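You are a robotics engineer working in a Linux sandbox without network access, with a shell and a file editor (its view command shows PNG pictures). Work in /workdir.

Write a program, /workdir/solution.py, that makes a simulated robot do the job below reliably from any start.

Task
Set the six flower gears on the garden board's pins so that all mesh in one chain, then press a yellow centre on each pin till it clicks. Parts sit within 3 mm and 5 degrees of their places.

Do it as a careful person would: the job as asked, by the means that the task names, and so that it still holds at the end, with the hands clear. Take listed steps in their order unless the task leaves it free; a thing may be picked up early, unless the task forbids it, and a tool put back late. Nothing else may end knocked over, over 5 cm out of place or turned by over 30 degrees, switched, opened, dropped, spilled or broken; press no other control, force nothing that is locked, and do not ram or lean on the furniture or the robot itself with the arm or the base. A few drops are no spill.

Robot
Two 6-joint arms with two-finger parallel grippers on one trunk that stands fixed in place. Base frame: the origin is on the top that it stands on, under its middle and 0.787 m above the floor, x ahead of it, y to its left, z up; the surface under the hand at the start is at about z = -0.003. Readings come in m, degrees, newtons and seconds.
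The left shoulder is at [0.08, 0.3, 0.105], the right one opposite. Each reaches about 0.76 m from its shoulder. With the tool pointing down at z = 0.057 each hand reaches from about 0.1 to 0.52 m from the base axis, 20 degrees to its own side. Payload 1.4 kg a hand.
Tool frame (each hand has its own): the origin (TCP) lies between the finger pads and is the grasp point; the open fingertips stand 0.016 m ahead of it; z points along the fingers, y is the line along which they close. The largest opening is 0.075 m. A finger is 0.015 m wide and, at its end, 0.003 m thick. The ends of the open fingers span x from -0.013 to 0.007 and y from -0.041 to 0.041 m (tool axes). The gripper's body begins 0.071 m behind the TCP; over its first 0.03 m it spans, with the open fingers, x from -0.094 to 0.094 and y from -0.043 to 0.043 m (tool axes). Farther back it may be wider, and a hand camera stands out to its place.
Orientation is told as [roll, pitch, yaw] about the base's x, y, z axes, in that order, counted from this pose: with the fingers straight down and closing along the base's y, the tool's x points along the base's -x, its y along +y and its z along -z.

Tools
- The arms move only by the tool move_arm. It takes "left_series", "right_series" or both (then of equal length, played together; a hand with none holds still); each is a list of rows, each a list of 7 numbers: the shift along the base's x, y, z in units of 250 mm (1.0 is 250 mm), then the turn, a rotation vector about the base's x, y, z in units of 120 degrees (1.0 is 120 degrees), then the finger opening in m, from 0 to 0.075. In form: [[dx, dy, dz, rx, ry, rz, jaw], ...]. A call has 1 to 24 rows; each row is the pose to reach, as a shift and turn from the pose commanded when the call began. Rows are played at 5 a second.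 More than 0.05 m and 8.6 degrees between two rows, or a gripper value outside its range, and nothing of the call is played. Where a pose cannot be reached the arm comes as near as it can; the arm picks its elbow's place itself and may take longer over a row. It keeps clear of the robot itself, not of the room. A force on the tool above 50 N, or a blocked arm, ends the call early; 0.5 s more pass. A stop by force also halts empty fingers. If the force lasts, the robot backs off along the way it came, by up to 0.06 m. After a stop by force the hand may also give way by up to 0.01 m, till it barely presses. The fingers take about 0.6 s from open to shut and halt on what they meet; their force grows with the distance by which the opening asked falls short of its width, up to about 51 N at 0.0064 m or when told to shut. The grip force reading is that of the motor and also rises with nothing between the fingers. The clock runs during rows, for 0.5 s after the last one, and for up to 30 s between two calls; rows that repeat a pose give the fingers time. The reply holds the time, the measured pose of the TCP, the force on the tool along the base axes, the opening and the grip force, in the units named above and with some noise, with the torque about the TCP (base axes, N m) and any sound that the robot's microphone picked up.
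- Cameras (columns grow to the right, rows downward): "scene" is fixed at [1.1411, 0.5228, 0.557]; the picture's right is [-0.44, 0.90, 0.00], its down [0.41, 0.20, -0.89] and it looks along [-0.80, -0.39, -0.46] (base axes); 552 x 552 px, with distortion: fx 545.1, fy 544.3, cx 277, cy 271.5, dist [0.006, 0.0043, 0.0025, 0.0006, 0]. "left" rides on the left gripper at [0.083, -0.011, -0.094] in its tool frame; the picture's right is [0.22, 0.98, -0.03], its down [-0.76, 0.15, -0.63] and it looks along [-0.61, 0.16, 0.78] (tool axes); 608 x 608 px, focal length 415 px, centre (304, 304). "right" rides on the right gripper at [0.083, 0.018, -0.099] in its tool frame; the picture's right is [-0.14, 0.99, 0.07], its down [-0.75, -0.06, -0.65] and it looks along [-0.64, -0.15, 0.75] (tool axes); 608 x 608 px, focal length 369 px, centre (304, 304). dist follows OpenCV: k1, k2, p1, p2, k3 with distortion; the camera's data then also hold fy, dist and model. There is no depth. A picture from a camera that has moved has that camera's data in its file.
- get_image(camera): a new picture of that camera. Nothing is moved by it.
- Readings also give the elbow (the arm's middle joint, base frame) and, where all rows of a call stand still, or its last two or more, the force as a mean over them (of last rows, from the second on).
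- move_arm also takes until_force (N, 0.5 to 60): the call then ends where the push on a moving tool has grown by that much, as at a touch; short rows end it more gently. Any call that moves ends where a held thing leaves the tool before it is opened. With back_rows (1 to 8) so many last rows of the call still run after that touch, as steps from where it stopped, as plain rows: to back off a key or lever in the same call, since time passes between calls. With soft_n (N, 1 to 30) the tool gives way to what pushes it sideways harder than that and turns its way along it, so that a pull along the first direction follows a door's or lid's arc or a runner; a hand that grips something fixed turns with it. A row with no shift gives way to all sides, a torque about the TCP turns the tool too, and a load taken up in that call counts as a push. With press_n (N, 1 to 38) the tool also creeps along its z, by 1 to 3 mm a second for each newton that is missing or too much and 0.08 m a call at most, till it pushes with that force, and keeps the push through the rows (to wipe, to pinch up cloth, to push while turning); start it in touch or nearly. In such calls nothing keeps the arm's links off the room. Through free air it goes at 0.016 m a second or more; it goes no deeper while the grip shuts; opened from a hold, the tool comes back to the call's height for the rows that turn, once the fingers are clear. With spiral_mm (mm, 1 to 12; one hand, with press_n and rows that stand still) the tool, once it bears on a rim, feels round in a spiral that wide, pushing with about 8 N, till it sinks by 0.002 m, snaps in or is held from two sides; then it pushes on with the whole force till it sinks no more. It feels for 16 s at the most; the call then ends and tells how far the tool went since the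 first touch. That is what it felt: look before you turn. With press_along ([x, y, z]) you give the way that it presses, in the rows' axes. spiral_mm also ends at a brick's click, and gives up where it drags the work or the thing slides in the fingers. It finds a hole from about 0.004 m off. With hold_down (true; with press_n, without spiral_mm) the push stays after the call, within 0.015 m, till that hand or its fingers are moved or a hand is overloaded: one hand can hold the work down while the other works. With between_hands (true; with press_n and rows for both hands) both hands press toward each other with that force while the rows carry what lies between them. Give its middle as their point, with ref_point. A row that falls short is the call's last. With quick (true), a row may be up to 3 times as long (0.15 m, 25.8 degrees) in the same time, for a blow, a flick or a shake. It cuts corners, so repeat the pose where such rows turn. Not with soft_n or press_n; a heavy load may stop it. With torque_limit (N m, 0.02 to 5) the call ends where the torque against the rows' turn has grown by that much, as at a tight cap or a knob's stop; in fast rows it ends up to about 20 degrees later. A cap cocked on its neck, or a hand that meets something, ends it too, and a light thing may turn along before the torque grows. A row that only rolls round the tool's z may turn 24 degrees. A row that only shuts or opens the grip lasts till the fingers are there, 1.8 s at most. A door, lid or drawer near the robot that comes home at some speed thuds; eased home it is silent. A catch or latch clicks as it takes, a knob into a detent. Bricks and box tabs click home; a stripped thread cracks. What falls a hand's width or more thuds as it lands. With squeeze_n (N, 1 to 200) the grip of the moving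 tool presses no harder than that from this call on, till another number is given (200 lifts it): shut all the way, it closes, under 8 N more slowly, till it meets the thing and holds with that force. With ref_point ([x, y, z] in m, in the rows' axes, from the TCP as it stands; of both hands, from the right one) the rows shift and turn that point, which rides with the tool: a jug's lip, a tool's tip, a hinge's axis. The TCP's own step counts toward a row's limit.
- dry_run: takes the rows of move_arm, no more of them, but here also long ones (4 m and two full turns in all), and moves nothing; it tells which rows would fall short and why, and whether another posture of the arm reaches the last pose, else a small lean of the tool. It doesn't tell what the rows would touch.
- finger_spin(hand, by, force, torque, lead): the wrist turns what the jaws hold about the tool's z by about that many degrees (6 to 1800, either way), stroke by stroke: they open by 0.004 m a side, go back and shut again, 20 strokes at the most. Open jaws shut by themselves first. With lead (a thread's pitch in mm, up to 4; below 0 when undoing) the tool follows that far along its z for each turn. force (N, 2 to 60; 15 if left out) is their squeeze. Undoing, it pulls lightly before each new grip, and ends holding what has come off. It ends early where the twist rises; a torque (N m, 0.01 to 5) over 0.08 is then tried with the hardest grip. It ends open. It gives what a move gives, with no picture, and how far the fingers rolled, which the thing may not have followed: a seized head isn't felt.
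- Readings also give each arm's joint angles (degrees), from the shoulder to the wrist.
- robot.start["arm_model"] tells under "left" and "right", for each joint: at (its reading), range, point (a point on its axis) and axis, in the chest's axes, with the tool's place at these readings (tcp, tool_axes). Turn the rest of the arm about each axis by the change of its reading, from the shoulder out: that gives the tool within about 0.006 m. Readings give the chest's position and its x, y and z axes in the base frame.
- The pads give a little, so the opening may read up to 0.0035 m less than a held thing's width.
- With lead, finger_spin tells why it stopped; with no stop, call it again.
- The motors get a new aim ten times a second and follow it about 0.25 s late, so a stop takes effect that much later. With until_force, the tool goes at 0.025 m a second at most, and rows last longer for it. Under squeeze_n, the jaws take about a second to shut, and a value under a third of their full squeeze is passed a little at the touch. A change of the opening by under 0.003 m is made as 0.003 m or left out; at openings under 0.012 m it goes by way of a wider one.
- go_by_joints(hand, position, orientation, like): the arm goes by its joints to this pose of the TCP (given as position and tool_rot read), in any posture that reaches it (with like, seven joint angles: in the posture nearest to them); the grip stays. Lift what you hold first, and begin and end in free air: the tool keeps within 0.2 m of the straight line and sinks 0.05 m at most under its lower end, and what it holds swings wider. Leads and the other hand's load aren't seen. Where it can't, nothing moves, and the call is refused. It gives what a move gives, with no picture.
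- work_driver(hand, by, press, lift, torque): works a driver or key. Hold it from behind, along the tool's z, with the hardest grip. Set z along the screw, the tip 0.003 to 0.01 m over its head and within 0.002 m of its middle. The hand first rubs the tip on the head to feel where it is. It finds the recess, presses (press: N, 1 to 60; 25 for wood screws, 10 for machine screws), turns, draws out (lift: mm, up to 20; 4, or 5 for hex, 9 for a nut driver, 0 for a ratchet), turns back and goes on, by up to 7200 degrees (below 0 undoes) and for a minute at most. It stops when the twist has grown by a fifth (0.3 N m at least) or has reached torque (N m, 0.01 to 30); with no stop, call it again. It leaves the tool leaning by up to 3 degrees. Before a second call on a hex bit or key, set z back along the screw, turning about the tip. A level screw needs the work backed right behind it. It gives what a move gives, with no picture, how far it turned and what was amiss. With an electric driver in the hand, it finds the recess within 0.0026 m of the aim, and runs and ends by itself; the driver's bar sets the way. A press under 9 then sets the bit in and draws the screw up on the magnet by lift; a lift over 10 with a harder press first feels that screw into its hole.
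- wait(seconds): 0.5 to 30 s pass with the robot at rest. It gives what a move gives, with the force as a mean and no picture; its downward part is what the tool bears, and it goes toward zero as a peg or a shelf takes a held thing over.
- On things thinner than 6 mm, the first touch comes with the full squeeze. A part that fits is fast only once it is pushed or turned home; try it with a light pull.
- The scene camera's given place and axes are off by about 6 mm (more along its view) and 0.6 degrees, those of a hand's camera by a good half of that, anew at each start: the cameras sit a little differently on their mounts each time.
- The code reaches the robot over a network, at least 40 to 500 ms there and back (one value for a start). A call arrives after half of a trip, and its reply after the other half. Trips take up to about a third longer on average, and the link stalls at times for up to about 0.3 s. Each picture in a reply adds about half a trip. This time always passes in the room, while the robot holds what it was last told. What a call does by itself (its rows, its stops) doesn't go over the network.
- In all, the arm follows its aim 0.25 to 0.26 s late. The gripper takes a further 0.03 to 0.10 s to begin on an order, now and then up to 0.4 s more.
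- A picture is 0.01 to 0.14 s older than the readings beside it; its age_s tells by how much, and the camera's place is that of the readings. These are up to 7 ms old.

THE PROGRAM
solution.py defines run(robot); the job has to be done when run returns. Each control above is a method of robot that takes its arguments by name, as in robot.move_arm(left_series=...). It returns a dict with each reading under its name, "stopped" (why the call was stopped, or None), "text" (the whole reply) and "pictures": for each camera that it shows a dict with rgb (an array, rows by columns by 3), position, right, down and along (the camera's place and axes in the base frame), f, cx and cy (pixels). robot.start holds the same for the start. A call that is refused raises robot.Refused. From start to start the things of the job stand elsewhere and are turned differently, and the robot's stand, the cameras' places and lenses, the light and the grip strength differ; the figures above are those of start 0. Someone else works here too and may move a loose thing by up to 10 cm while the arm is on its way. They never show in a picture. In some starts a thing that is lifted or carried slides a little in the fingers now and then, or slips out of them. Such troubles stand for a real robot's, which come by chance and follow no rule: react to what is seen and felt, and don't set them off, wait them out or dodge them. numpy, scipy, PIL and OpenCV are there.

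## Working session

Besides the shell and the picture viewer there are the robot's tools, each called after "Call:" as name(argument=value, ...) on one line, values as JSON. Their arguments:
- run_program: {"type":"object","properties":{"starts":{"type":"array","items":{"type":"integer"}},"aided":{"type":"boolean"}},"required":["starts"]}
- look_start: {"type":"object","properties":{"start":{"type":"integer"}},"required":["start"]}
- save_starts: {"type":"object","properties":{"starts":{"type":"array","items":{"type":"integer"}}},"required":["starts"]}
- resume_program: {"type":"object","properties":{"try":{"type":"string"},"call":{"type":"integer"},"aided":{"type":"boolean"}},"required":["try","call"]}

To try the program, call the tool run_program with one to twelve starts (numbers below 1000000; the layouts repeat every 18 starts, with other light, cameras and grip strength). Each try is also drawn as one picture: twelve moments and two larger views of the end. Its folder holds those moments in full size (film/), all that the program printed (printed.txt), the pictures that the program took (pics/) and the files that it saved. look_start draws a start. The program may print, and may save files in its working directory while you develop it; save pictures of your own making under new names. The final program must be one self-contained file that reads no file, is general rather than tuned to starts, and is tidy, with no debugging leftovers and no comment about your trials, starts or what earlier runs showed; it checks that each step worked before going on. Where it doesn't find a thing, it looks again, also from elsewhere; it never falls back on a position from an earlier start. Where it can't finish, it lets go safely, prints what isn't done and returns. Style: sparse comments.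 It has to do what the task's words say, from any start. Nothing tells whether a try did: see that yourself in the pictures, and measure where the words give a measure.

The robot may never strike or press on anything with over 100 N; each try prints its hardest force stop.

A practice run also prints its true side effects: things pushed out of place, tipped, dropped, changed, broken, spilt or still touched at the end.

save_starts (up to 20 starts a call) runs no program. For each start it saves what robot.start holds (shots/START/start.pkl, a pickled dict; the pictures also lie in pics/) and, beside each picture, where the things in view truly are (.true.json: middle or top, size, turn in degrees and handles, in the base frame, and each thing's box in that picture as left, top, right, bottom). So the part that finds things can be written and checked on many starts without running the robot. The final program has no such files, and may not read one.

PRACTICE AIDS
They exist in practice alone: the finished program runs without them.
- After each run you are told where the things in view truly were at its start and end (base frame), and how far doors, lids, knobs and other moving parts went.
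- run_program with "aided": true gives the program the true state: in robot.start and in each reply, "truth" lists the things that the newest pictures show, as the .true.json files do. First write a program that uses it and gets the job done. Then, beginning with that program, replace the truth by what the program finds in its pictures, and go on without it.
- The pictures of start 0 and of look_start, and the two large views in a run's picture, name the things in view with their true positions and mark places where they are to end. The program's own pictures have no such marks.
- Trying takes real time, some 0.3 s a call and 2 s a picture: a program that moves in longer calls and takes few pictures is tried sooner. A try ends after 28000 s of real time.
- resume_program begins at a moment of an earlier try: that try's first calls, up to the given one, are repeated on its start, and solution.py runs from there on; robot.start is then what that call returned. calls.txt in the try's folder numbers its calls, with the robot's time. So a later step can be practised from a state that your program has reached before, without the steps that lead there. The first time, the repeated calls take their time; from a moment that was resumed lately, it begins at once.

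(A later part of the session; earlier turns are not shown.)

View /workdir/v/scenes0.png

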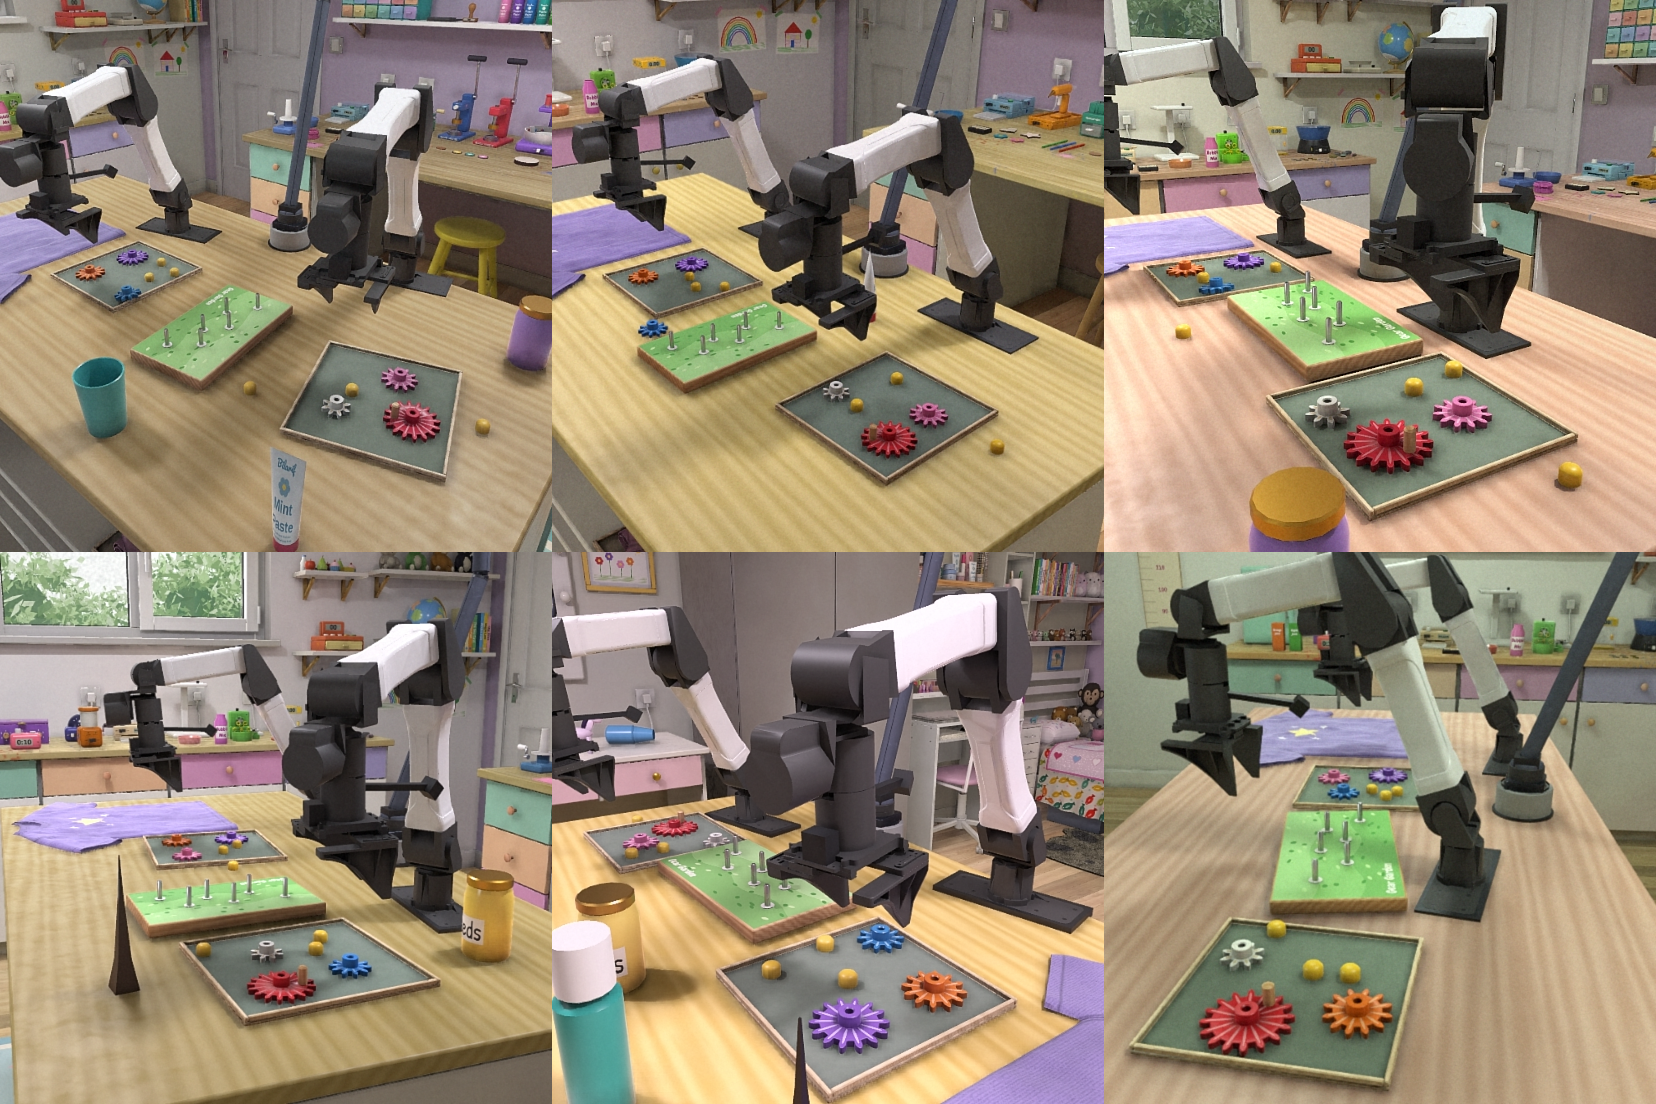

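View /workdir/v/scenes1.png

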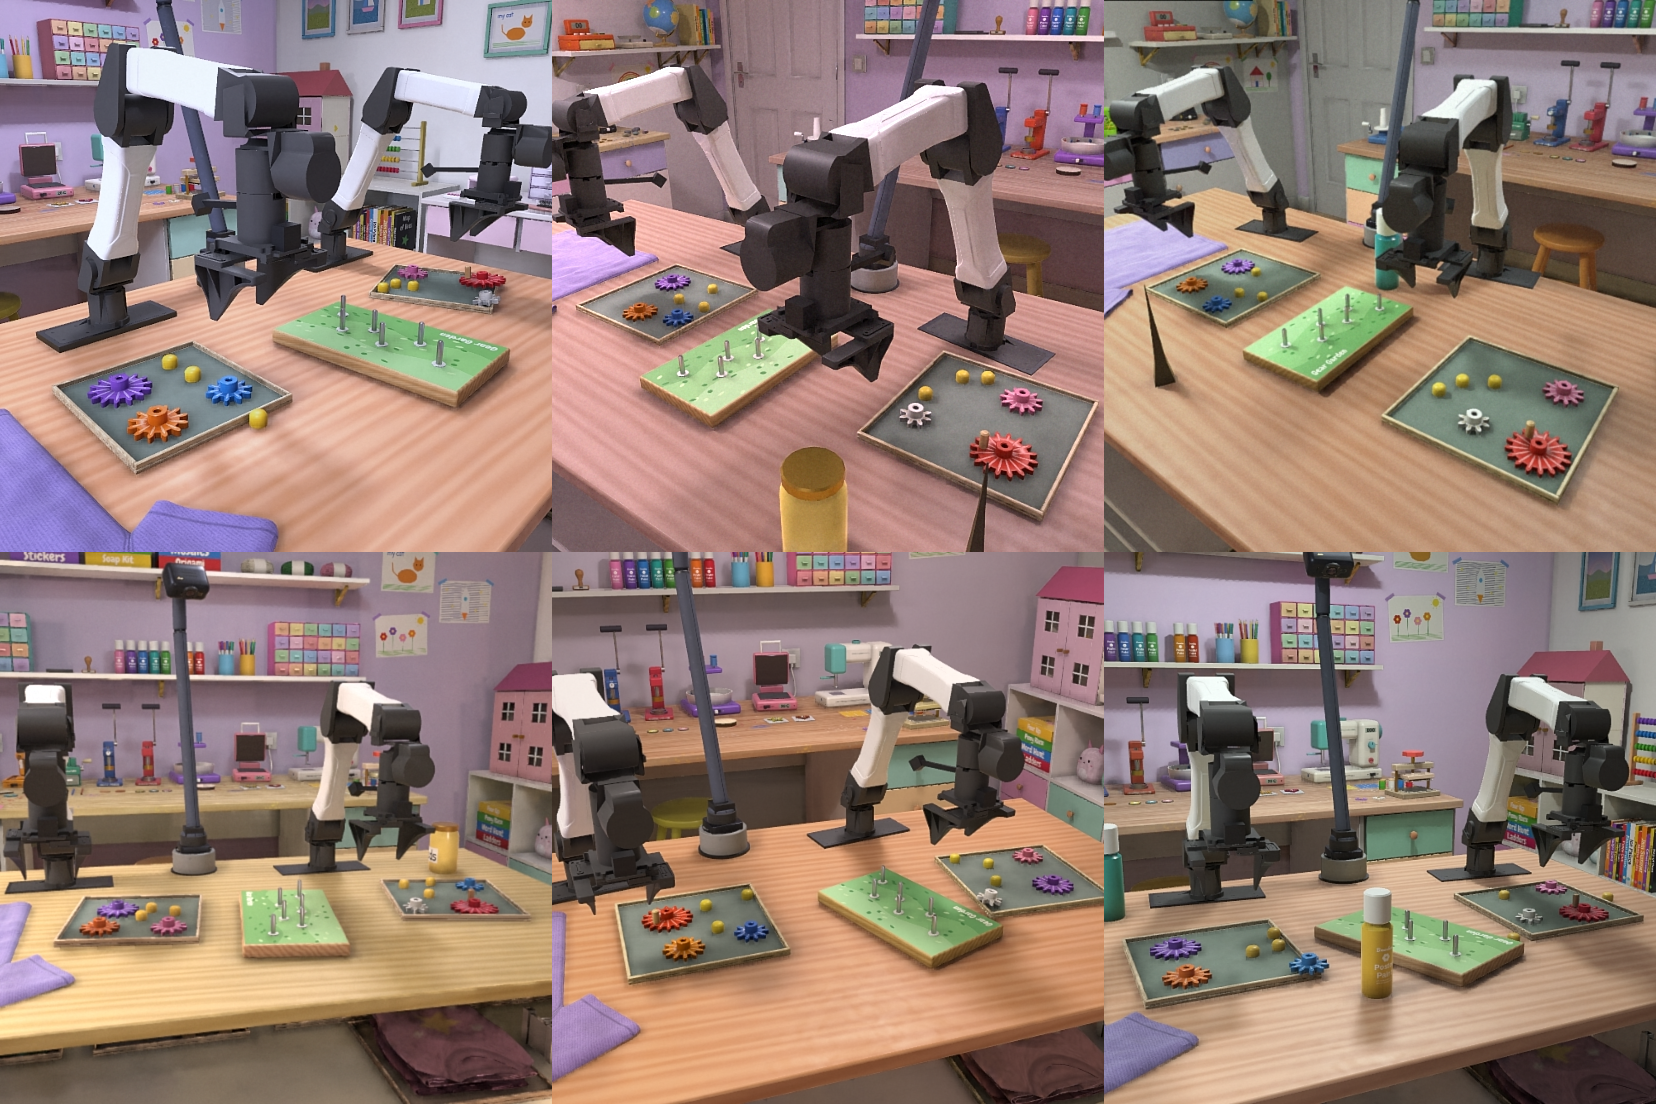

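View /workdir/v/scenes2.png

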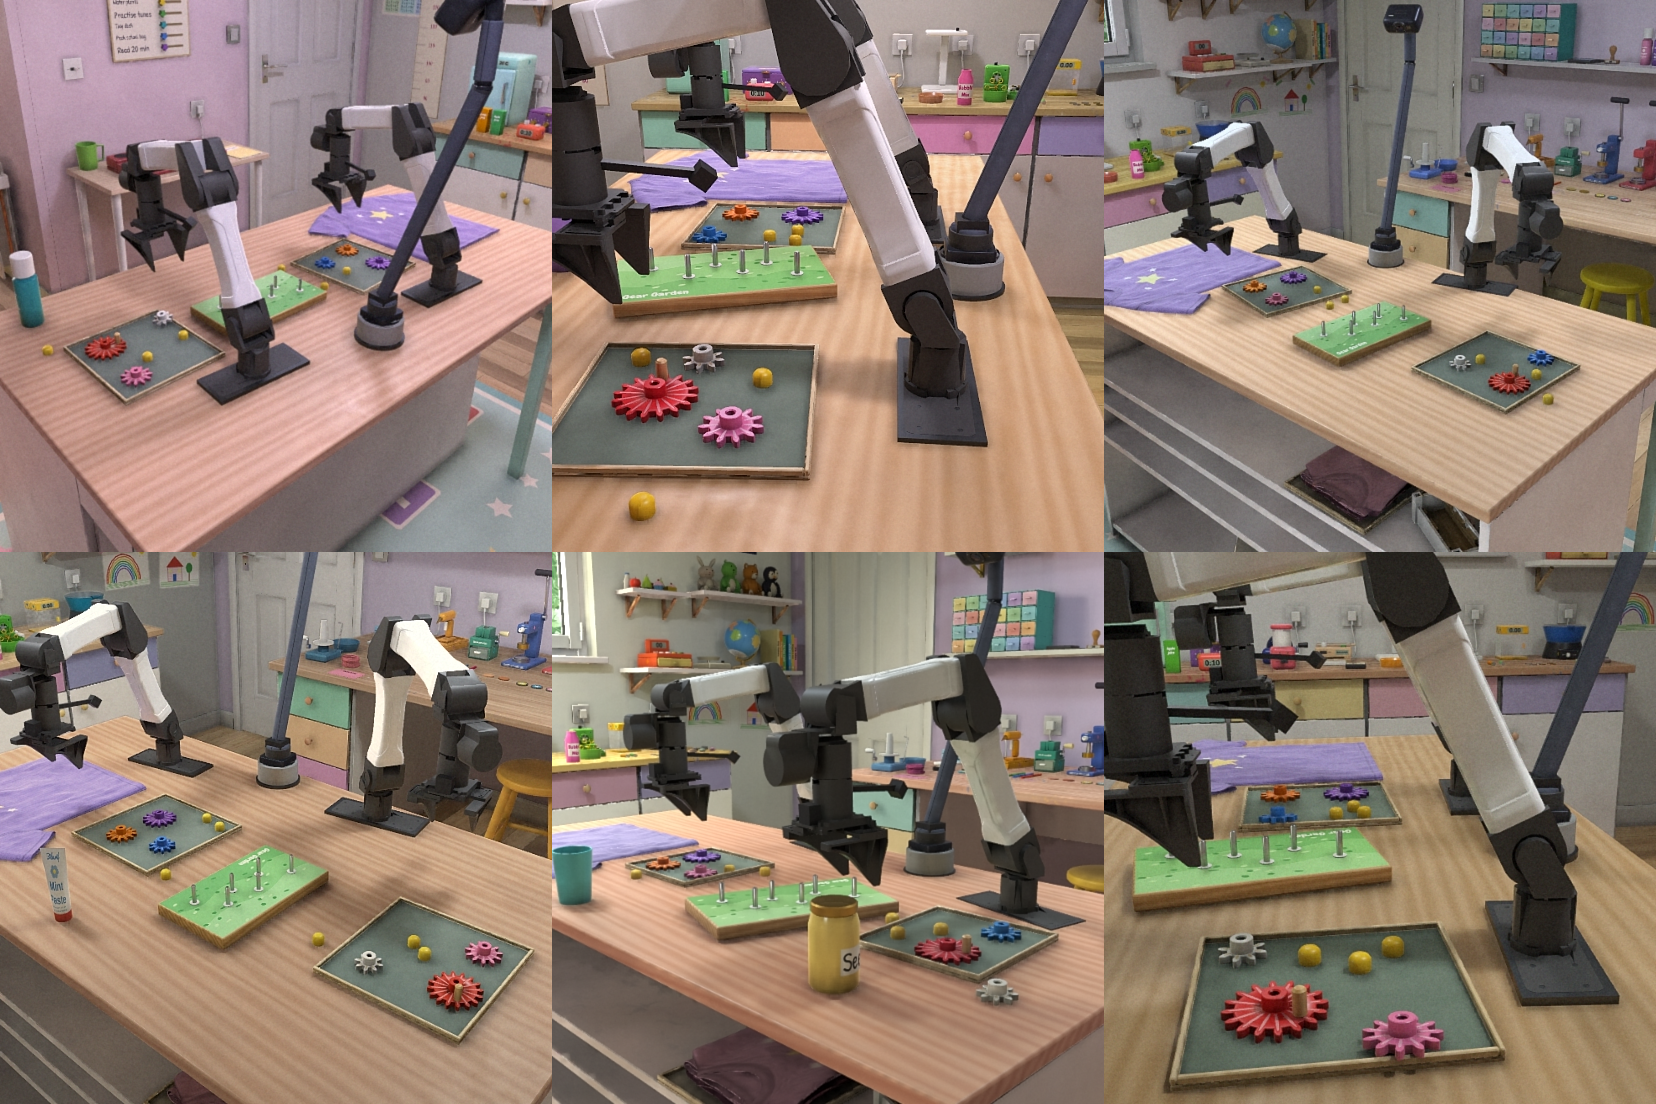

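```bash
cd /workdir && cat > dump.py <<'E'
import pickle, json, numpy as np,sys
def things(s):
    T={}
    for c in ('scene','left','right'):
        for t in json.load(open(f'shots/{s}/pics/000_{c}.true.json'))['things']:
            T[(t['name'],str(t.get('centre')))]=t
    return list(T.values())
if __name__=='__main__':
  for s in map(int,sys.argv[1:]):
    d=pickle.load(open(f'shots/{s}/start.pkl','rb'))
    print('---',s,d['pictures']['scene']['position'],d['pictures']['scene']['f'],[ (d['pictures'][c]['f'],'dist' in d['pictures'][c]) for c in ('left','right')], d['left_position'], d['right_position'],d['left_tool_rot'][2],d['right_tool_rot'][2])
    o=[]
    for t in things(s):
        if 'size' not in t: print('   ',t); continue
        n=t['name']
        if n=='garden board': print('  ',n,t['centre'],t['size'],t['yaw'],t['foot_top_z'])
        elif 'gear' in n: o.append(f"{n[:3]}({t['centre'][0]:.2f},{t['centre'][1]:.2f},d{t['size'][0]*1000:.0f}{',t%d'%t['tilt'] if t['tilt'] else ''})")
        elif n=='flower centre': o.append(f"c({t['centre'][0]:.2f},{t['centre'][1]:.2f}{',t%d'%t['tilt'] if t['tilt'] else ''})")
        elif n=='activity tray': pass
        else: o.append(f"{n}({t['centre'][0]:.2f},{t['centre'][1]:.2f},h{t['size'][2]})")
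    print('  ',' '.join(o))
E
python3 dump.py $(seq 0 17)
```

```text
--- 0 [1.1411 0.5228 0.557 ] 545.1 [(414.9, False), (369.1, False)] [0.3951, 0.2961, 0.1155] [0.3968, -0.2952, 0.1209] 0.1 0.0
   garden board [0.441, 0.056, 0.025] [0.28, 0.159, 0.057] -7.0 [-0.003, 0.053]
   red(0.51,0.43,d82) blu(0.41,-0.18,d54,t9) ora(0.37,-0.32,d64) whi(0.53,0.33,d45) pin(0.43,0.39,d58) pur(0.26,-0.29,d73) c(0.47,0.53) c(0.55,0.19) c(0.49,0.33) c(0.33,-0.18) c(0.28,-0.15) c(0.26,-0.21) sequins tin(0.26,0.57,h0.114)
--- 1 [1.1181 1.0499 0.6696] 752.4 [(427.3, False), (422.5, False)] [0.3978, 0.296, 0.1191] [0.3963, -0.2958, 0.1245] 0.0 0.1
   garden board [0.462, 0.067, 0.024] [0.277, 0.157, 0.055] -1.0 [-0.003, 0.052]
   red(0.45,0.44,d82) blu(0.53,-0.08,d54) ora(0.43,-0.29,d63) whi(0.42,0.31,d45) pin(0.36,0.44,d58) pur(0.32,-0.28,d72) c(0.43,0.36) c(0.34,0.56) c(0.32,0.34) c(0.36,-0.22) c(0.38,-0.17) c(0.33,-0.13) toothpaste tube(0.20,0.15,h0.14)
--- 2 [0.675  1.0171 0.3657] 641.2 [(349.4, False), (408.8, False)] [0.2236, 0.5088, 0.127] [0.4001, -0.2955, 0.1268] 0.2 0.0
   garden board [0.25, 0.193, 0.026] [0.314, 0.178, 0.061] -92.0 [-0.005, 0.056]
    {'name': 'purple pyjama top', 'centre': [0.397, -0.513, -0.003], 'corners': [[0.521, -0.789, -0.002], [0.527, -0.24, -0.002], [0.14, -0.328, -0.003], [0.136, -0.692, -0.002]], 'top_z': 0.002, 'own_corners': [[0.14, -0.328, -0.003], [0.136, -0.692, -0.002], [0.521, -0.789, -0.002], [0.527, -0.24, -0.002]], 'lies_open': 1.0, 'neck': [0.621, -0.515, -0.003], 'box': [0, 0, 417, 430]}
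   red(0.34,0.53,d93) blu(0.32,-0.05,d61,t7) ora(0.33,-0.20,d72) whi(0.37,0.44,d51) pin(0.24,0.52,d65) pur(0.22,-0.19,d82) c(0.25,0.44) c(0.22,0.66) c(0.18,0.43) c(0.43,0.11) c(0.32,-0.12) c(0.18,-0.12)
--- 3 [0.6083 1.3889 0.3893] 759.9 [(346.3, False), (390.3, False)] [0.2383, 0.4968, 0.1172] [0.3976, -0.2953, 0.12] 0.0 -0.1
   garden board [0.39, 0.228, 0.021] [0.285, 0.162, 0.054] 8.0 [-0.006, 0.048]
   red(0.38,0.55,d84) blu(0.28,0.51,d56) ora(0.41,-0.23,d65) whi(0.37,0.44,d46) pin(0.41,-0.10,d59) pur(0.29,-0.22,d75) c(0.45,0.41) c(0.28,0.41) c(0.31,0.45) c(0.33,-0.12) c(0.33,-0.01) c(0.29,-0.16) seeds tin(0.07,0.50,h0.114)
--- 4 [0.8542 0.6338 0.3831] 579.3 [(428.3, False), (407.1, False)] [0.3982, 0.2958, 0.108] [0.3978, -0.2962, 0.1315] 0.0 -0.3
   garden board [0.296, -0.028, 0.021] [0.318, 0.18, 0.057] 79.0 [-0.008, 0.049]
   red(0.21,-0.36,d94) blu(0.30,0.23,d62) ora(0.35,0.35,d72) whi(0.21,-0.23,d51) pin(0.30,-0.33,d66) pur(0.46,0.32,d83) c(0.23,-0.47) c(0.30,-0.27) c(0.35,-0.29) c(0.40,0.26) c(0.36,0.19) c(0.45,0.18) model tower(0.64,0.43,h0.17)
--- 5 [-0.0614  1.1239  0.4225] 652.6 [(409.1, False), (347.5, False)] [0.3933, 0.2959, 0.1154] [0.3971, -0.2953, 0.12] 0.1 0.0
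   garden board [0.245, 0.297, 0.023] [0.31, 0.176, 0.054] -70.0 [-0.004, 0.051]
    {'name': 'purple pyjama top', 'centre': [0.519, -0.381, -0.002], 'corners': [[0.702, -0.622, -0.001], [0.585, -0.086, -0.001], [0.227, -0.258, -0.002], [0.305, -0.615, -0.001]], 'top_z': 0.004, 'own_corners': [[0.227, -0.258, -0.002], [0.305, -0.615, -0.001], [0.702, -0.622, -0.001], [0.585, -0.086, -0.001]], 'lies_open': 1.0, 'neck': [0.738, -0.333, -0.002], 'box': [0, 0, 608, 505]}
   red(0.20,0.67,d91) blu(0.33,0.03,d60) ora(0.10,0.63,d71) whi(0.26,0.57,d50) pin(0.38,-0.04,d64) pur(0.28,-0.09,d81) c(0.17,0.58) c(0.13,0.57) c(0.24,0.51) c(0.28,0.00) c(0.25,0.03) c(0.24,-0.00)
--- 6 [ 0.9011 -0.7368  0.3581] 563.6 [(421.9, False), (408.4, False)] [0.3969, 0.2956, 0.116] [0.3962, -0.2962, 0.1218] 0.0 -0.1
   garden board [0.46, -0.055, 0.02] [0.314, 0.178, 0.06] -177.0 [-0.01, 0.05]
    {'name': 'folded pyjama top', 'centre': [0.62, 0.132, -0.181], 'corners': [[0.718, 0.035, -0.172], [0.741, 0.22, -0.18], [0.522, 0.226, -0.171], [0.524, 0.037, -0.171]], 'top_z': -0.17}
   red(0.41,0.36,d93,t6) blu(0.40,-0.31,d61) ora(0.39,-0.42,d72) whi(0.48,0.24,d51,t14) pin(0.28,0.31,d65) pur(0.29,-0.41,d82) c(0.33,0.23) c(0.29,0.18) c(0.30,0.21) c(0.33,-0.32) c(0.47,-0.33,t1) c(0.27,-0.32)
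--- 7 [0.8434 0.7061 0.4925] 572.0 [(416.8, False), (357.9, False)] [0.395, 0.2958, 0.1152] [0.3967, -0.2955, 0.1212] 0.0 -0.1
   garden board [0.386, 0.062, 0.026] [0.283, 0.16, 0.054] 7.0 [-0.002, 0.053]
   red(0.30,0.47,d83) blu(0.38,-0.14,d55) ora(0.42,-0.22,d64) whi(0.32,0.34,d46) pin(0.18,0.43,d59) pur(0.30,-0.29,d74) c(0.17,0.37) c(0.27,0.33) c(0.19,0.34) c(0.34,-0.21) c(0.33,-0.14) c(0.27,-0.20) seeds tin(0.56,0.40,h0.114)
--- 8 [1.1791 0.5931 0.5246] 544.8 [(350.1, False), (420.5, False)] [0.3959, 0.2955, 0.1147] [0.397, -0.2958, 0.1199] 0.1 0.2
   garden board [0.457, 0.129, 0.025] [0.291, 0.165, 0.055] 173.0 [-0.002, 0.052]
   red(0.59,0.53,d86) blu(0.47,-0.14,d57) ora(0.43,-0.24,d66) whi(0.58,0.43,d47) pin(0.45,0.53,d60) pur(0.31,-0.22,d76) c(0.49,0.39) c(0.53,0.36) c(0.47,0.43) c(0.41,-0.13) c(0.41,-0.07) c(0.32,-0.16) shampoo bottle(0.22,0.12,h0.17)
--- 9 [ 1.5141 -0.2236  0.4028] 664.4 [(395.3, False), (409.9, False)] [0.3927, 0.2952, 0.1151] [0.3983, -0.2957, 0.1196] 0.1 -0.2
   garden board [0.432, 0.104, 0.027] [0.299, 0.17, 0.058] -11.0 [-0.003, 0.056]
    {'name': 'purple pyjama top', 'centre': [0.456, -0.54, 0.0], 'corners': [[0.574, -0.818, 0.0], [0.591, -0.269, 0.0], [0.202, -0.35, -0.001], [0.191, -0.714, 0.0]], 'top_z': 0.005, 'own_corners': [[0.202, -0.35, -0.001], [0.191, -0.714, 0.0], [0.574, -0.818, 0.0], [0.591, -0.269, 0.0]], 'lies_open': 1.0, 'neck': [0.68, -0.547, -0.001], 'box': [0, 0, 409, 466]}
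   red(0.45,0.47,d88) blu(0.31,0.54,d58) ora(0.39,-0.22,d68) whi(0.42,0.36,d48) pin(0.41,-0.11,d62) pur(0.29,-0.19,d78) c(0.35,0.43) c(0.27,0.41) c(0.27,0.47) c(0.30,-0.13) c(0.34,-0.15) c(0.33,-0.09)
--- 10 [ 1.3764 -0.4679  0.5955] 723.5 [(421.5, False), (397.0, False)] [0.3971, 0.2959, 0.1149] [0.3969, -0.2957, 0.1199] 0.0 0.9
   garden board [0.449, 0.168, 0.023] [0.293, 0.166, 0.057] -171.0 [-0.006, 0.051]
    {'name': 'purple pyjama top', 'centre': [0.381, -0.576, -0.003], 'corners': [[0.46, -0.868, -0.003], [0.553, -0.327, -0.003], [0.156, -0.352, -0.004], [0.094, -0.711, -0.003]], 'top_z': 0.002, 'own_corners': [[0.156, -0.352, -0.004], [0.094, -0.711, -0.003], [0.46, -0.868, -0.003], [0.553, -0.327, -0.003]], 'lies_open': 1.0, 'neck': [0.602, -0.614, -0.004], 'box': [0, 0, 326, 440]}
   red(0.27,-0.20,d86) blu(0.38,-0.09,d57) ora(0.38,-0.21,d67) whi(0.48,0.33,d47,t12) pin(0.36,0.53,d61) pur(0.48,0.48,d77) c(0.35,0.43) c(0.42,0.39) c(0.30,0.39) c(0.34,-0.14) c(0.26,-0.13) c(0.25,-0.05)
--- 11 [ 1.5253 -0.4386  0.4451] 747.4 [(428.2, False), (352.2, False)] [0.3933, 0.2957, 0.1164] [0.3965, -0.2955, 0.1211] 0.0 -0.1
   garden board [0.44, -0.002, 0.024] [0.306, 0.173, 0.054] -150.0 [-0.003, 0.051]
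   red(0.40,0.35,d90) blu(0.50,-0.20,d60) ora(0.47,-0.37,d70) whi(0.39,0.23,d49) pin(0.24,0.37,d64) pur(0.35,-0.38,d80) c(0.26,0.26) c(0.47,0.16) c(0.32,0.45) c(0.41,-0.27) c(0.40,-0.22) c(0.34,-0.22) paint bottle(0.59,-0.12,h0.15)
--- 12 [-0.7411  0.9036  0.7063] 608.4 [(370.8, False), (369.9, False)] [0.3966, 0.2959, 0.1149] [0.3964, -0.2959, 0.1202] 0.0 -0.2
   garden board [0.265, 0.125, 0.02] [0.293, 0.166, 0.056] -85.0 [-0.008, 0.048]
    {'name': 'purple pyjama top', 'centre': [0.439, -0.56, -0.006], 'corners': [[0.584, -0.825, -0.006], [0.547, -0.278, -0.006], [0.167, -0.396, -0.007], [0.192, -0.76, -0.005]], 'top_z': -0.001, 'own_corners': [[0.167, -0.396, -0.007], [0.192, -0.76, -0.005], [0.584, -0.825, -0.006], [0.547, -0.278, -0.006]], 'lies_open': 1.0, 'neck': [0.662, -0.545, -0.007], 'box': [0, 0, 339, 436]}
   red(0.31,0.50,d86) blu(0.33,-0.15,d57) ora(0.36,-0.26,d67) whi(0.34,0.35,d47,t12) pin(0.18,0.50,d61) pur(0.25,-0.27,d76) c(0.38,0.60) c(0.23,0.45) c(0.25,0.35) c(0.26,-0.16) c(0.39,-0.04) c(0.24,-0.06)
--- 13 [0.1165 1.0102 0.4078] 732.3 [(427.4, False), (414.8, False)] [0.396, 0.2961, 0.1152] [0.3964, -0.2956, 0.12] 0.0 0.0
   garden board [0.358, 0.031, 0.024] [0.306, 0.173, 0.058] -162.0 [-0.005, 0.053]
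    {'name': 'purple pyjama top', 'centre': [0.463, -0.606, -0.003], 'corners': [[0.59, -0.88, -0.002], [0.591, -0.331, -0.002], [0.204, -0.423, -0.003], [0.203, -0.788, -0.002]], 'top_z': 0.002, 'own_corners': [[0.204, -0.423, -0.003], [0.203, -0.788, -0.002], [0.59, -0.88, -0.002], [0.591, -0.331, -0.002]], 'lies_open': 1.0, 'neck': [0.687, -0.606, -0.003], 'box': [0, 13, 302, 419]}
   red(0.36,0.36,d90) blu(0.42,-0.17,d60) ora(0.40,-0.30,d70) whi(0.33,0.28,d49) pin(0.26,0.41,d63) pur(0.28,-0.30,d80) c(0.32,0.53) c(0.40,0.28) c(0.25,0.32) c(0.28,-0.20) c(0.32,-0.17) c(0.27,-0.15)
--- 14 [1.852  0.9453 0.7461] 752.4 [(403.9, False), (381.5, False)] [0.2236, 0.5083, 0.1148] [0.3974, -0.2957, 0.1199] 0.0 0.1
   garden board [0.479, 0.185, 0.028] [0.287, 0.162, 0.059] 161.0 [-0.001, 0.058]
    {'name': 'purple pyjama top', 'centre': [0.369, -0.499, 0.001], 'corners': [[0.422, -0.797, 0.001], [0.562, -0.266, 0.001], [0.164, -0.257, 0.0], [0.072, -0.61, 0.002]], 'top_z': 0.006, 'own_corners': [[0.164, -0.257, 0.0], [0.072, -0.61, 0.002], [0.422, -0.797, 0.001], [0.562, -0.266, 0.001]], 'lies_open': 1.0, 'neck': [0.586, -0.556, 0.0], 'box': [0, 0, 414, 423]}
   red(0.56,0.56,d84) blu(0.43,0.59,d56) ora(0.36,-0.21,d65) whi(0.53,0.44,d46) pin(0.41,-0.11,d59) pur(0.25,-0.16,d75) c(0.58,0.65) c(0.50,0.60) c(0.49,0.47) c(0.37,0.03) c(0.30,-0.05) c(0.32,0.04)
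--- 15 [1.3964 0.9099 0.7144] 729.7 [(356.5, False), (420.3, False)] [0.2106, 0.5183, 0.118] [0.3958, -0.2965, 0.124] 0.2 -0.4
   garden board [0.482, 0.242, 0.023] [0.285, 0.161, 0.061] -8.0 [-0.007, 0.054]
    {'name': 'purple pyjama top', 'centre': [0.443, -0.461, -0.005], 'corners': [[0.525, -0.752, -0.005], [0.611, -0.21, -0.005], [0.215, -0.241, -0.006], [0.158, -0.601, -0.004]], 'top_z': 0.0, 'own_corners': [[0.215, -0.241, -0.006], [0.158, -0.601, -0.004], [0.525, -0.752, -0.005], [0.611, -0.21, -0.005]], 'lies_open': 1.0, 'neck': [0.664, -0.497, -0.006], 'box': [0, 0, 474, 433]}
   red(0.54,0.66,d84) blu(0.42,-0.01,d55) ora(0.43,-0.12,d65) whi(0.55,0.52,d46) pin(0.43,0.67,d59) pur(0.33,-0.10,d74) c(0.46,0.56) c(0.48,0.59) c(0.53,0.42) c(0.28,-0.01) c(0.51,0.07) c(0.30,0.04)
--- 16 [1.0204 1.1661 0.3782] 745.0 [(399.1, False), (391.1, False)] [0.3969, 0.296, 0.1147] [0.3967, -0.2964, 0.12] 0.1 -0.1
   garden board [0.397, 0.096, 0.027] [0.323, 0.183, 0.058] -7.0 [-0.002, 0.056]
   red(0.32,0.41,d95) blu(0.20,0.39,d63) ora(0.47,-0.32,d74) whi(0.36,0.54,d52) pin(0.43,-0.20,d67) pur(0.37,-0.34,d84) c(0.34,0.31) c(0.29,0.24) c(0.27,0.33) c(0.31,-0.16) c(0.54,-0.28) c(0.37,-0.19) seeds tin(0.51,0.40,h0.114)
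--- 17 [0.2316 0.9985 0.3376] 759.9 [(418.6, False), (370.9, False)] [0.3967, 0.2957, 0.1155] [0.397, -0.2964, 0.1202] -0.1 -0.2
   garden board [0.377, 0.067, 0.021] [0.309, 0.175, 0.058] 16.0 [-0.008, 0.05]
    {'name': 'purple pyjama top', 'centre': [0.485, -0.589, -0.006], 'corners': [[0.641, -0.848, -0.005], [0.581, -0.303, -0.005], [0.206, -0.436, -0.006], [0.246, -0.799, -0.005]], 'top_z': -0.001, 'own_corners': [[0.206, -0.436, -0.006], [0.246, -0.799, -0.005], [0.641, -0.848, -0.005], [0.581, -0.303, -0.005]], 'lies_open': 1.0, 'neck': [0.707, -0.565, -0.006], 'box': [0, 0, 337, 483]}
   red(0.32,0.42,d91) blu(0.38,-0.15,d60,t8) ora(0.39,-0.30,d70) whi(0.36,0.31,d50) pin(0.21,0.47,d64,t8) pur(0.27,-0.30,d81) c(0.24,0.34) c(0.21,0.31) c(0.29,0.33) c(0.26,-0.21) c(0.29,-0.17) c(0.24,-0.17)
```

Call:
look_start(start=15)

```text
time: 0.0
left_position: [0.2106, 0.5183, 0.118]
left_tool_rot: [0.6, 0.2, 0.2]
left_contact_force: [-0.4, 0.1, 0.6]
left_wrist_torque: [-0.01, 0.01, 0.03]
left_width: 0.075
left_gripper_force: 0.0
left_joint angles: [-48.0, 4.2, 0.0, 101.9, 73.6, 90.6, -47.8]
left_elbow: [0.086, 0.329, 0.3681]
right_position: [0.3958, -0.2965, 0.124]
right_tool_rot: [0.3, 1.9, -0.4]
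right_contact_force: [0.2, -0.3, -0.2]
right_wrist_torque: [-0.02, -0.01, 0.02]
right_width: 0.075
right_gripper_force: 0.0
right_joint angles: [0.4, 26.1, 0.0, 72.9, 82.9, 89.7, 0.8]
right_elbow: [0.196, -0.2992, 0.342]
chest position: [0.0, -0.0002, 0.1051]
chest axes: [[1.0, 0.0, 0.0], [0.0, 1.0, 0.0], [0.0, 0.0, 1.0]]
pictures: runs/002_start15/pics/000_scene.png, runs/002_start15/pics/000_right.png, runs/002_start15/pics/000_left.png
```

```bash
cd /workdir && python3 -c "
import pickle, json, numpy as np,cv2
from PIL import Image
from scipy.spatial.transform import Rotation as R
ims=[]
for s in range(0,18):
    d=pickle.load(open(f'shots/{s}/start.pkl','rb'))
    for c in ('left','right'):
        p=d['pictures'][c]
        if s<10: ims.append(cv2.resize(p['rgb'],(380,380),interpolation=cv2.INTER_AREA))
        Rt=R.from_euler('xyz',d[c+'_tool_rot'],degrees=True).as_matrix()@np.diag([-1,1,-1])
        print(s,c,np.round(Rt.T@(p['position']-d[c+'_position']),4),np.round(Rt.T@p['along'],2),np.round(Rt.T@p['right'],2),p['f'])
Image.fromarray(np.vstack([np.hstack(ims[i*5:i*5+5]) for i in range(4)])).save(f'v/hands.png')
"
```

```text
0 left [ 0.0821 -0.011  -0.0932] [-0.61  0.16  0.78] [ 0.22  0.98 -0.03] 414.9
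0 right [ 0.0819  0.0164 -0.0991] [-0.64 -0.15  0.75] [-0.14  0.99  0.07] 369.1
1 left [ 0.0796 -0.0195 -0.0979] [-0.63  0.17  0.76] [0.29 0.96 0.03] 427.3
1 right [ 0.0852  0.0122 -0.0957] [-0.68 -0.21  0.7 ] [-0.26  0.96  0.03] 422.5
2 left [ 0.0782 -0.0139 -0.0973] [-0.6   0.18  0.78] [ 0.29  0.96 -0.  ] 349.4
2 right [ 0.0836  0.0112 -0.0981] [-0.66 -0.09  0.75] [-0.19  0.98 -0.04] 408.8
3 left [ 0.0869 -0.0149 -0.098 ] [-0.71  0.1   0.7 ] [0.15 0.99 0.  ] 346.3
3 right [ 0.0815  0.0165 -0.0965] [-0.64 -0.18  0.75] [-0.29  0.96 -0.02] 390.3
4 left [ 0.0834 -0.0161 -0.0957] [-0.7   0.09  0.71] [0.22 0.97 0.1 ] 428.3
4 right [ 0.0787  0.0124 -0.0961] [-0.7  -0.09  0.71] [-0.21  0.97 -0.09] 407.1
5 left [ 0.0822 -0.0144 -0.0977] [-0.6   0.06  0.8 ] [0.18 0.98 0.06] 409.1
5 right [ 0.0831  0.0161 -0.0971] [-0.58 -0.19  0.8 ] [-0.22  0.97  0.08] 347.5
6 left [ 0.0853 -0.0161 -0.0984] [-0.63  0.2   0.75] [ 0.26  0.97 -0.04] 421.9
6 right [ 0.0842  0.0126 -0.0986] [-0.6  -0.12  0.79] [-0.2   0.98 -0.01] 408.4
7 left [ 0.0847 -0.0211 -0.098 ] [-0.69  0.16  0.7 ] [0.24 0.97 0.02] 416.8
7 right [ 0.0778  0.0091 -0.0943] [-0.64 -0.07  0.77] [-0.09  1.    0.01] 357.9
8 left [ 0.0796 -0.0224 -0.0934] [-0.57  0.19  0.8 ] [ 0.21  0.97 -0.08] 350.1
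8 right [ 0.0796  0.0135 -0.0973] [-0.67 -0.14  0.73] [-0.24  0.97 -0.04] 420.5
9 left [ 0.0841 -0.0178 -0.0964] [-0.58  0.08  0.81] [ 0.12  0.99 -0.01] 395.3
9 right [ 0.0796  0.0098 -0.0948] [-0.63 -0.15  0.76] [-0.16  0.99  0.06] 409.9
10 left [ 0.0802 -0.0215 -0.0988] [-0.63  0.2   0.75] [ 0.26  0.97 -0.04] 421.5
10 right [ 0.0783  0.0185 -0.0982] [-0.63 -0.14  0.77] [-0.16  0.99  0.05] 397.0
11 left [ 0.0863 -0.0187 -0.0978] [-0.63  0.19  0.76] [ 0.28  0.96 -0.01] 428.2
11 right [ 0.0753  0.0129 -0.0949] [-0.6  -0.08  0.8 ] [-0.13  0.99  0.  ] 352.2
12 left [ 0.0756 -0.0177 -0.0932] [-0.62  0.18  0.76] [ 0.22  0.97 -0.04] 370.8
12 right [ 0.0819  0.0183 -0.0958] [-0.68 -0.07  0.73] [-0.13  0.99 -0.03] 369.9
13 left [ 0.0784 -0.0201 -0.0942] [-0.64  0.09  0.76] [0.25 0.96 0.1 ] 427.4
13 right [ 0.0768  0.0211 -0.0983] [-0.7  -0.14  0.7 ] [-0.17  0.99  0.04] 414.8
14 left [ 0.0811 -0.0186 -0.0955] [-0.61  0.07  0.79] [0.21 0.97 0.08] 403.9
14 right [ 0.0772  0.0105 -0.094 ] [-0.67 -0.16  0.73] [-0.22  0.97  0.  ] 381.5
15 left [ 0.0819 -0.0144 -0.0969] [-0.65  0.13  0.75] [0.23 0.97 0.03] 356.5
15 right [ 0.0781  0.0144 -0.097 ] [-0.64 -0.2   0.74] [-0.29  0.96  0.01] 420.3
16 left [ 0.0782 -0.0149 -0.0977] [-0.63  0.12  0.77] [0.25 0.97 0.05] 399.1
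16 right [ 0.0773  0.0116 -0.0942] [-0.58 -0.13  0.8 ] [-0.2   0.98  0.01] 391.1
17 left [ 0.0866 -0.0153 -0.0986] [-0.68  0.12  0.73] [0.22 0.97 0.04] 418.6
17 right [ 0.0791  0.0185 -0.0994] [-0.6  -0.14  0.79] [-0.2   0.98  0.03] 370.9
```

View /workdir/v/hands.png

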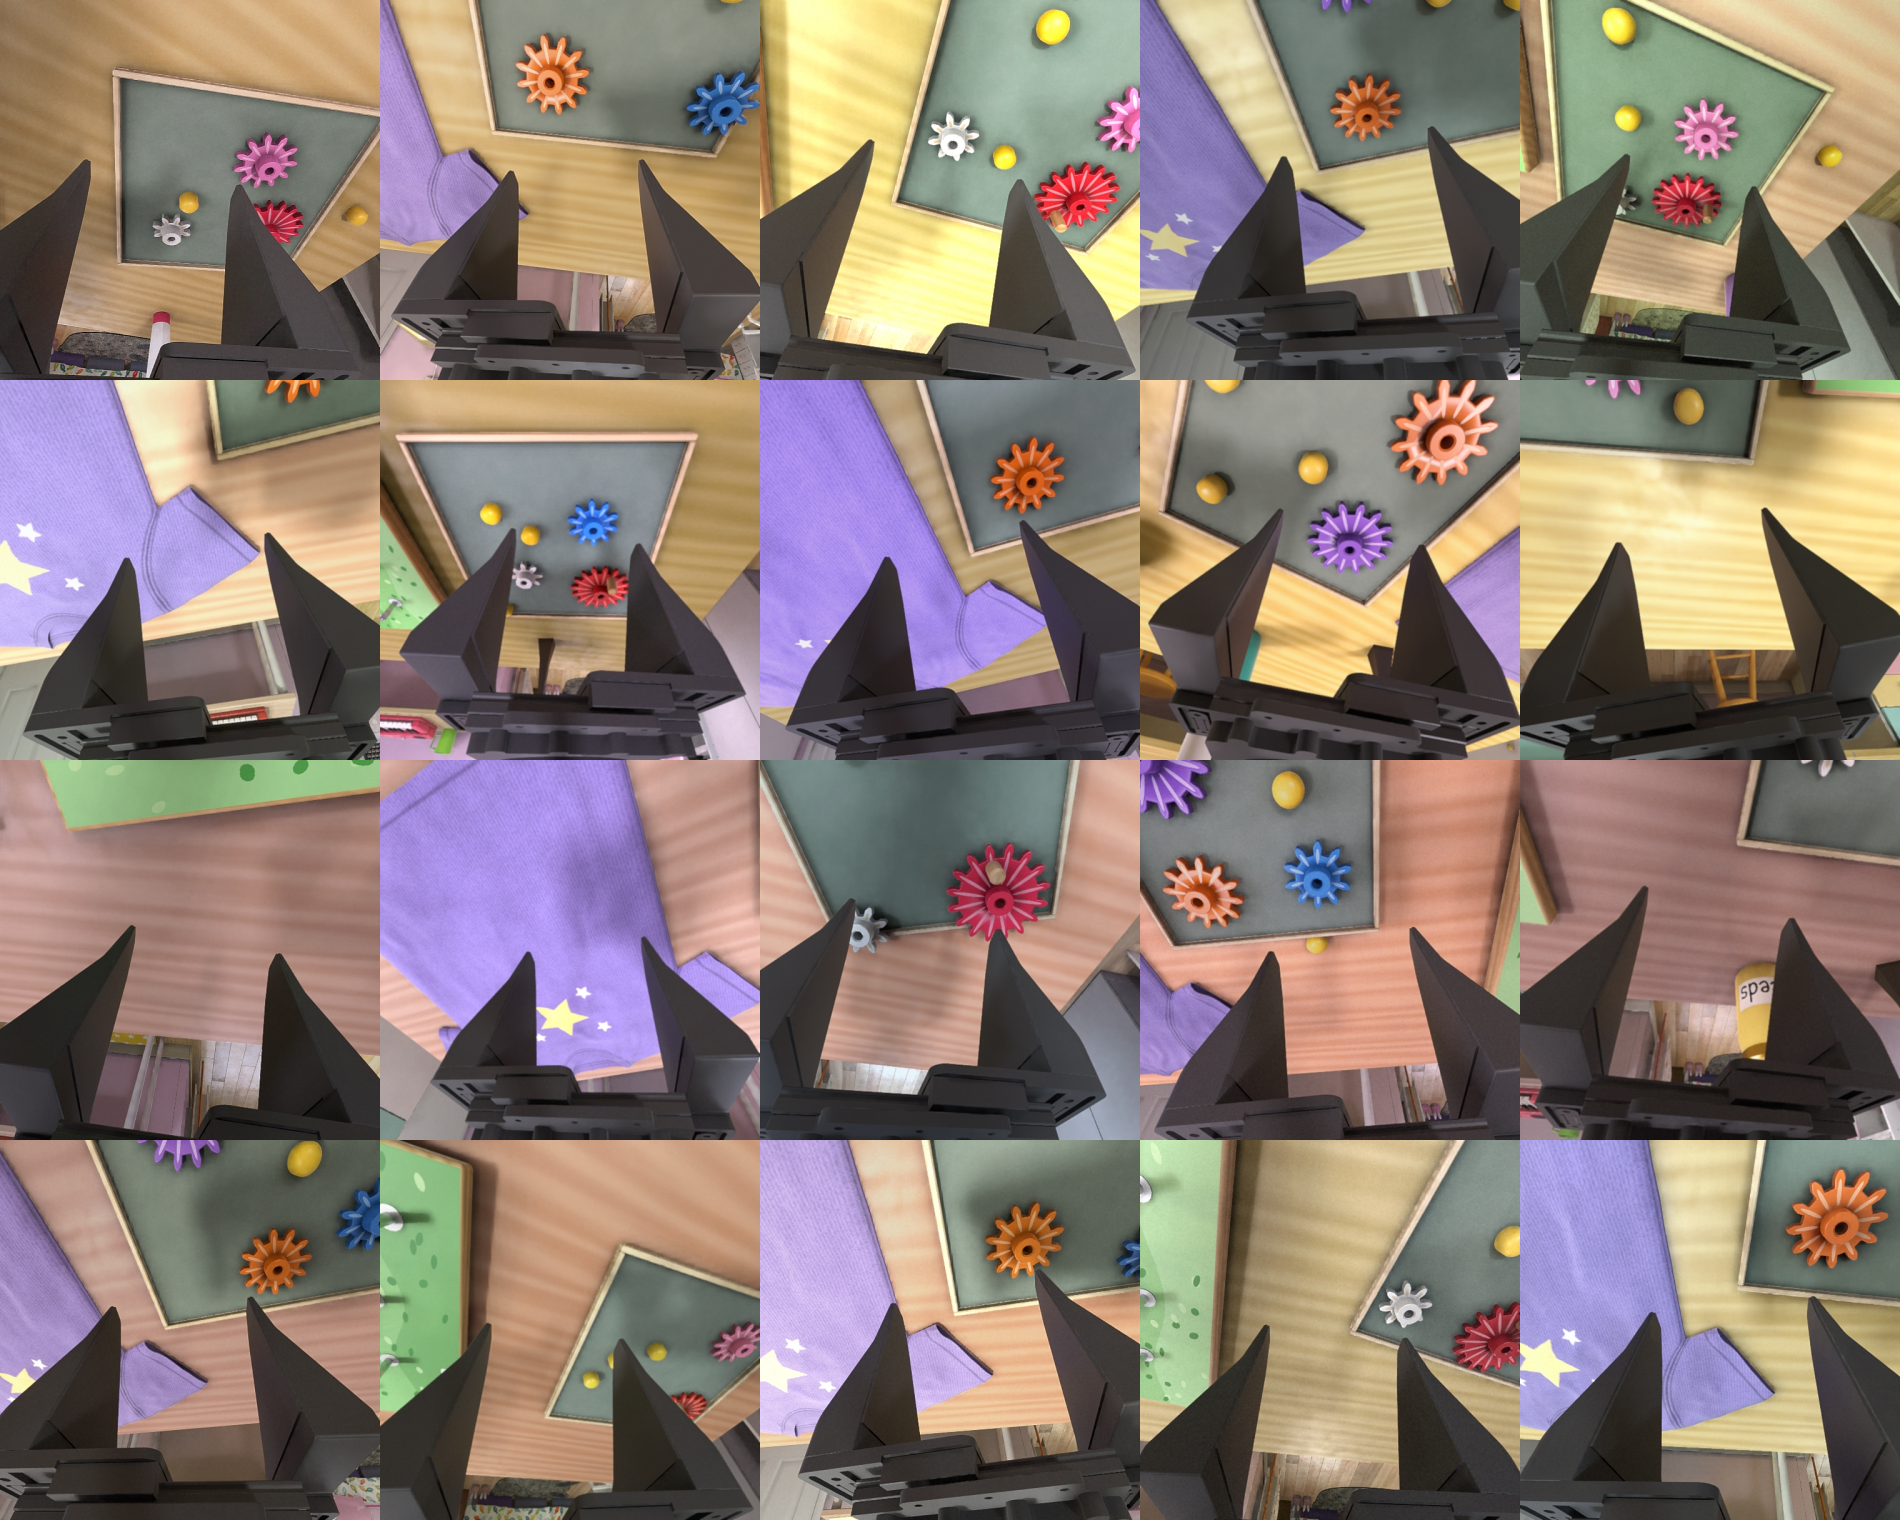

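View /workdir/runs/002_start15/pics/000_scene.png

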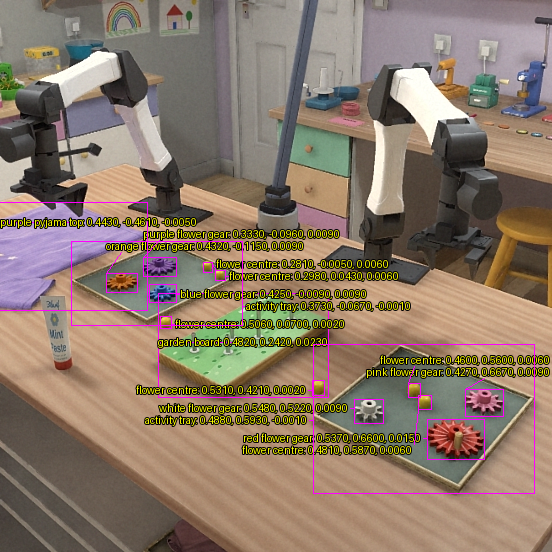

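Call:
save_starts(starts=[18,19,20,21,22,23,24,25,26,27,28,29,30,31,32,33,34,35,50,51])

```text
shots/18: start.pkl, pics/000_scene.true.json, pics/000_right.true.json, pics/000_left.true.json
shots/19: start.pkl, pics/000_scene.true.json, pics/000_right.true.json, pics/000_left.true.json
shots/20: start.pkl, pics/000_scene.true.json, pics/000_right.true.json, pics/000_left.true.json
shots/21: start.pkl, pics/000_scene.true.json, pics/000_right.true.json, pics/000_left.true.json
shots/22: start.pkl, pics/000_scene.true.json, pics/000_right.true.json, pics/000_left.true.json
shots/23: start.pkl, pics/000_scene.true.json, pics/000_right.true.json, pics/000_left.true.json
shots/24: start.pkl, pics/000_scene.true.json, pics/000_right.true.json, pics/000_left.true.json
shots/25: start.pkl, pics/000_scene.true.json, pics/000_right.true.json, pics/000_left.true.json
shots/26: start.pkl, pics/000_scene.true.json, pics/000_right.true.json, pics/000_left.true.json
shots/27: start.pkl, pics/000_scene.true.json, pics/000_right.true.json, pics/000_left.true.json
shots/28: start.pkl, pics/000_scene.true.json, pics/000_right.true.json, pics/000_left.true.json
shots/29: start.pkl, pics/000_scene.true.json, pics/000_right.true.json, pics/000_left.true.json
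shots/30: start.pkl, pics/000_scene.true.json, pics/000_right.true.json, pics/000_left.true.json
shots/31: start.pkl, pics/000_scene.true.json, pics/000_right.true.json, pics/000_left.true.json
shots/32: start.pkl, pics/000_scene.true.json, pics/000_right.true.json, pics/000_left.true.json
shots/33: start.pkl, pics/000_scene.true.json, pics/000_right.true.json, pics/000_left.true.json
shots/34: start.pkl, pics/000_scene.true.json, pics/000_right.true.json, pics/000_left.true.json
shots/35: start.pkl, pics/000_scene.true.json, pics/000_right.true.json, pics/000_left.true.json
shots/50: start.pkl, pics/000_scene.true.json, pics/000_right.true.json, pics/000_left.true.json
shots/51: start.pkl, pics/000_scene.true.json, pics/000_right.true.json, pics/000_left.true.json
```

```bash
cd /workdir && cat > solution.py <<'E'
import numpy as np, pickle, time
def run(robot):
    print([a for a in dir(robot) if not a.startswith('_')])
    t=time.time()
    r=robot.move_arm(left_series=[[0,0,0.1,0,0,0,0.075],[0,0,0.2,0,0,0,0.075]])
    print(time.time()-t, r.keys(), list(r['pictures'].keys()))
    print(r['text'])
    t=time.time()
    r=robot.get_image(camera='left')
    print(time.time()-t, r.keys(), list(r['pictures'].keys()))
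    print(r['text'])
    print(str(r.get('truth'))[:1500])
    r=robot.dry_run(left_series=[[0.2,0,0,0,0,0,0.075],[0.4,0,0,0,0,0,0.075],[0,0,0.4,0,0,0,0.075]])
    print(r.keys()); print(r['text'])
    r=robot.wait(seconds=0.5)
    print(r['text'])
E
```

```text
(no output)
```

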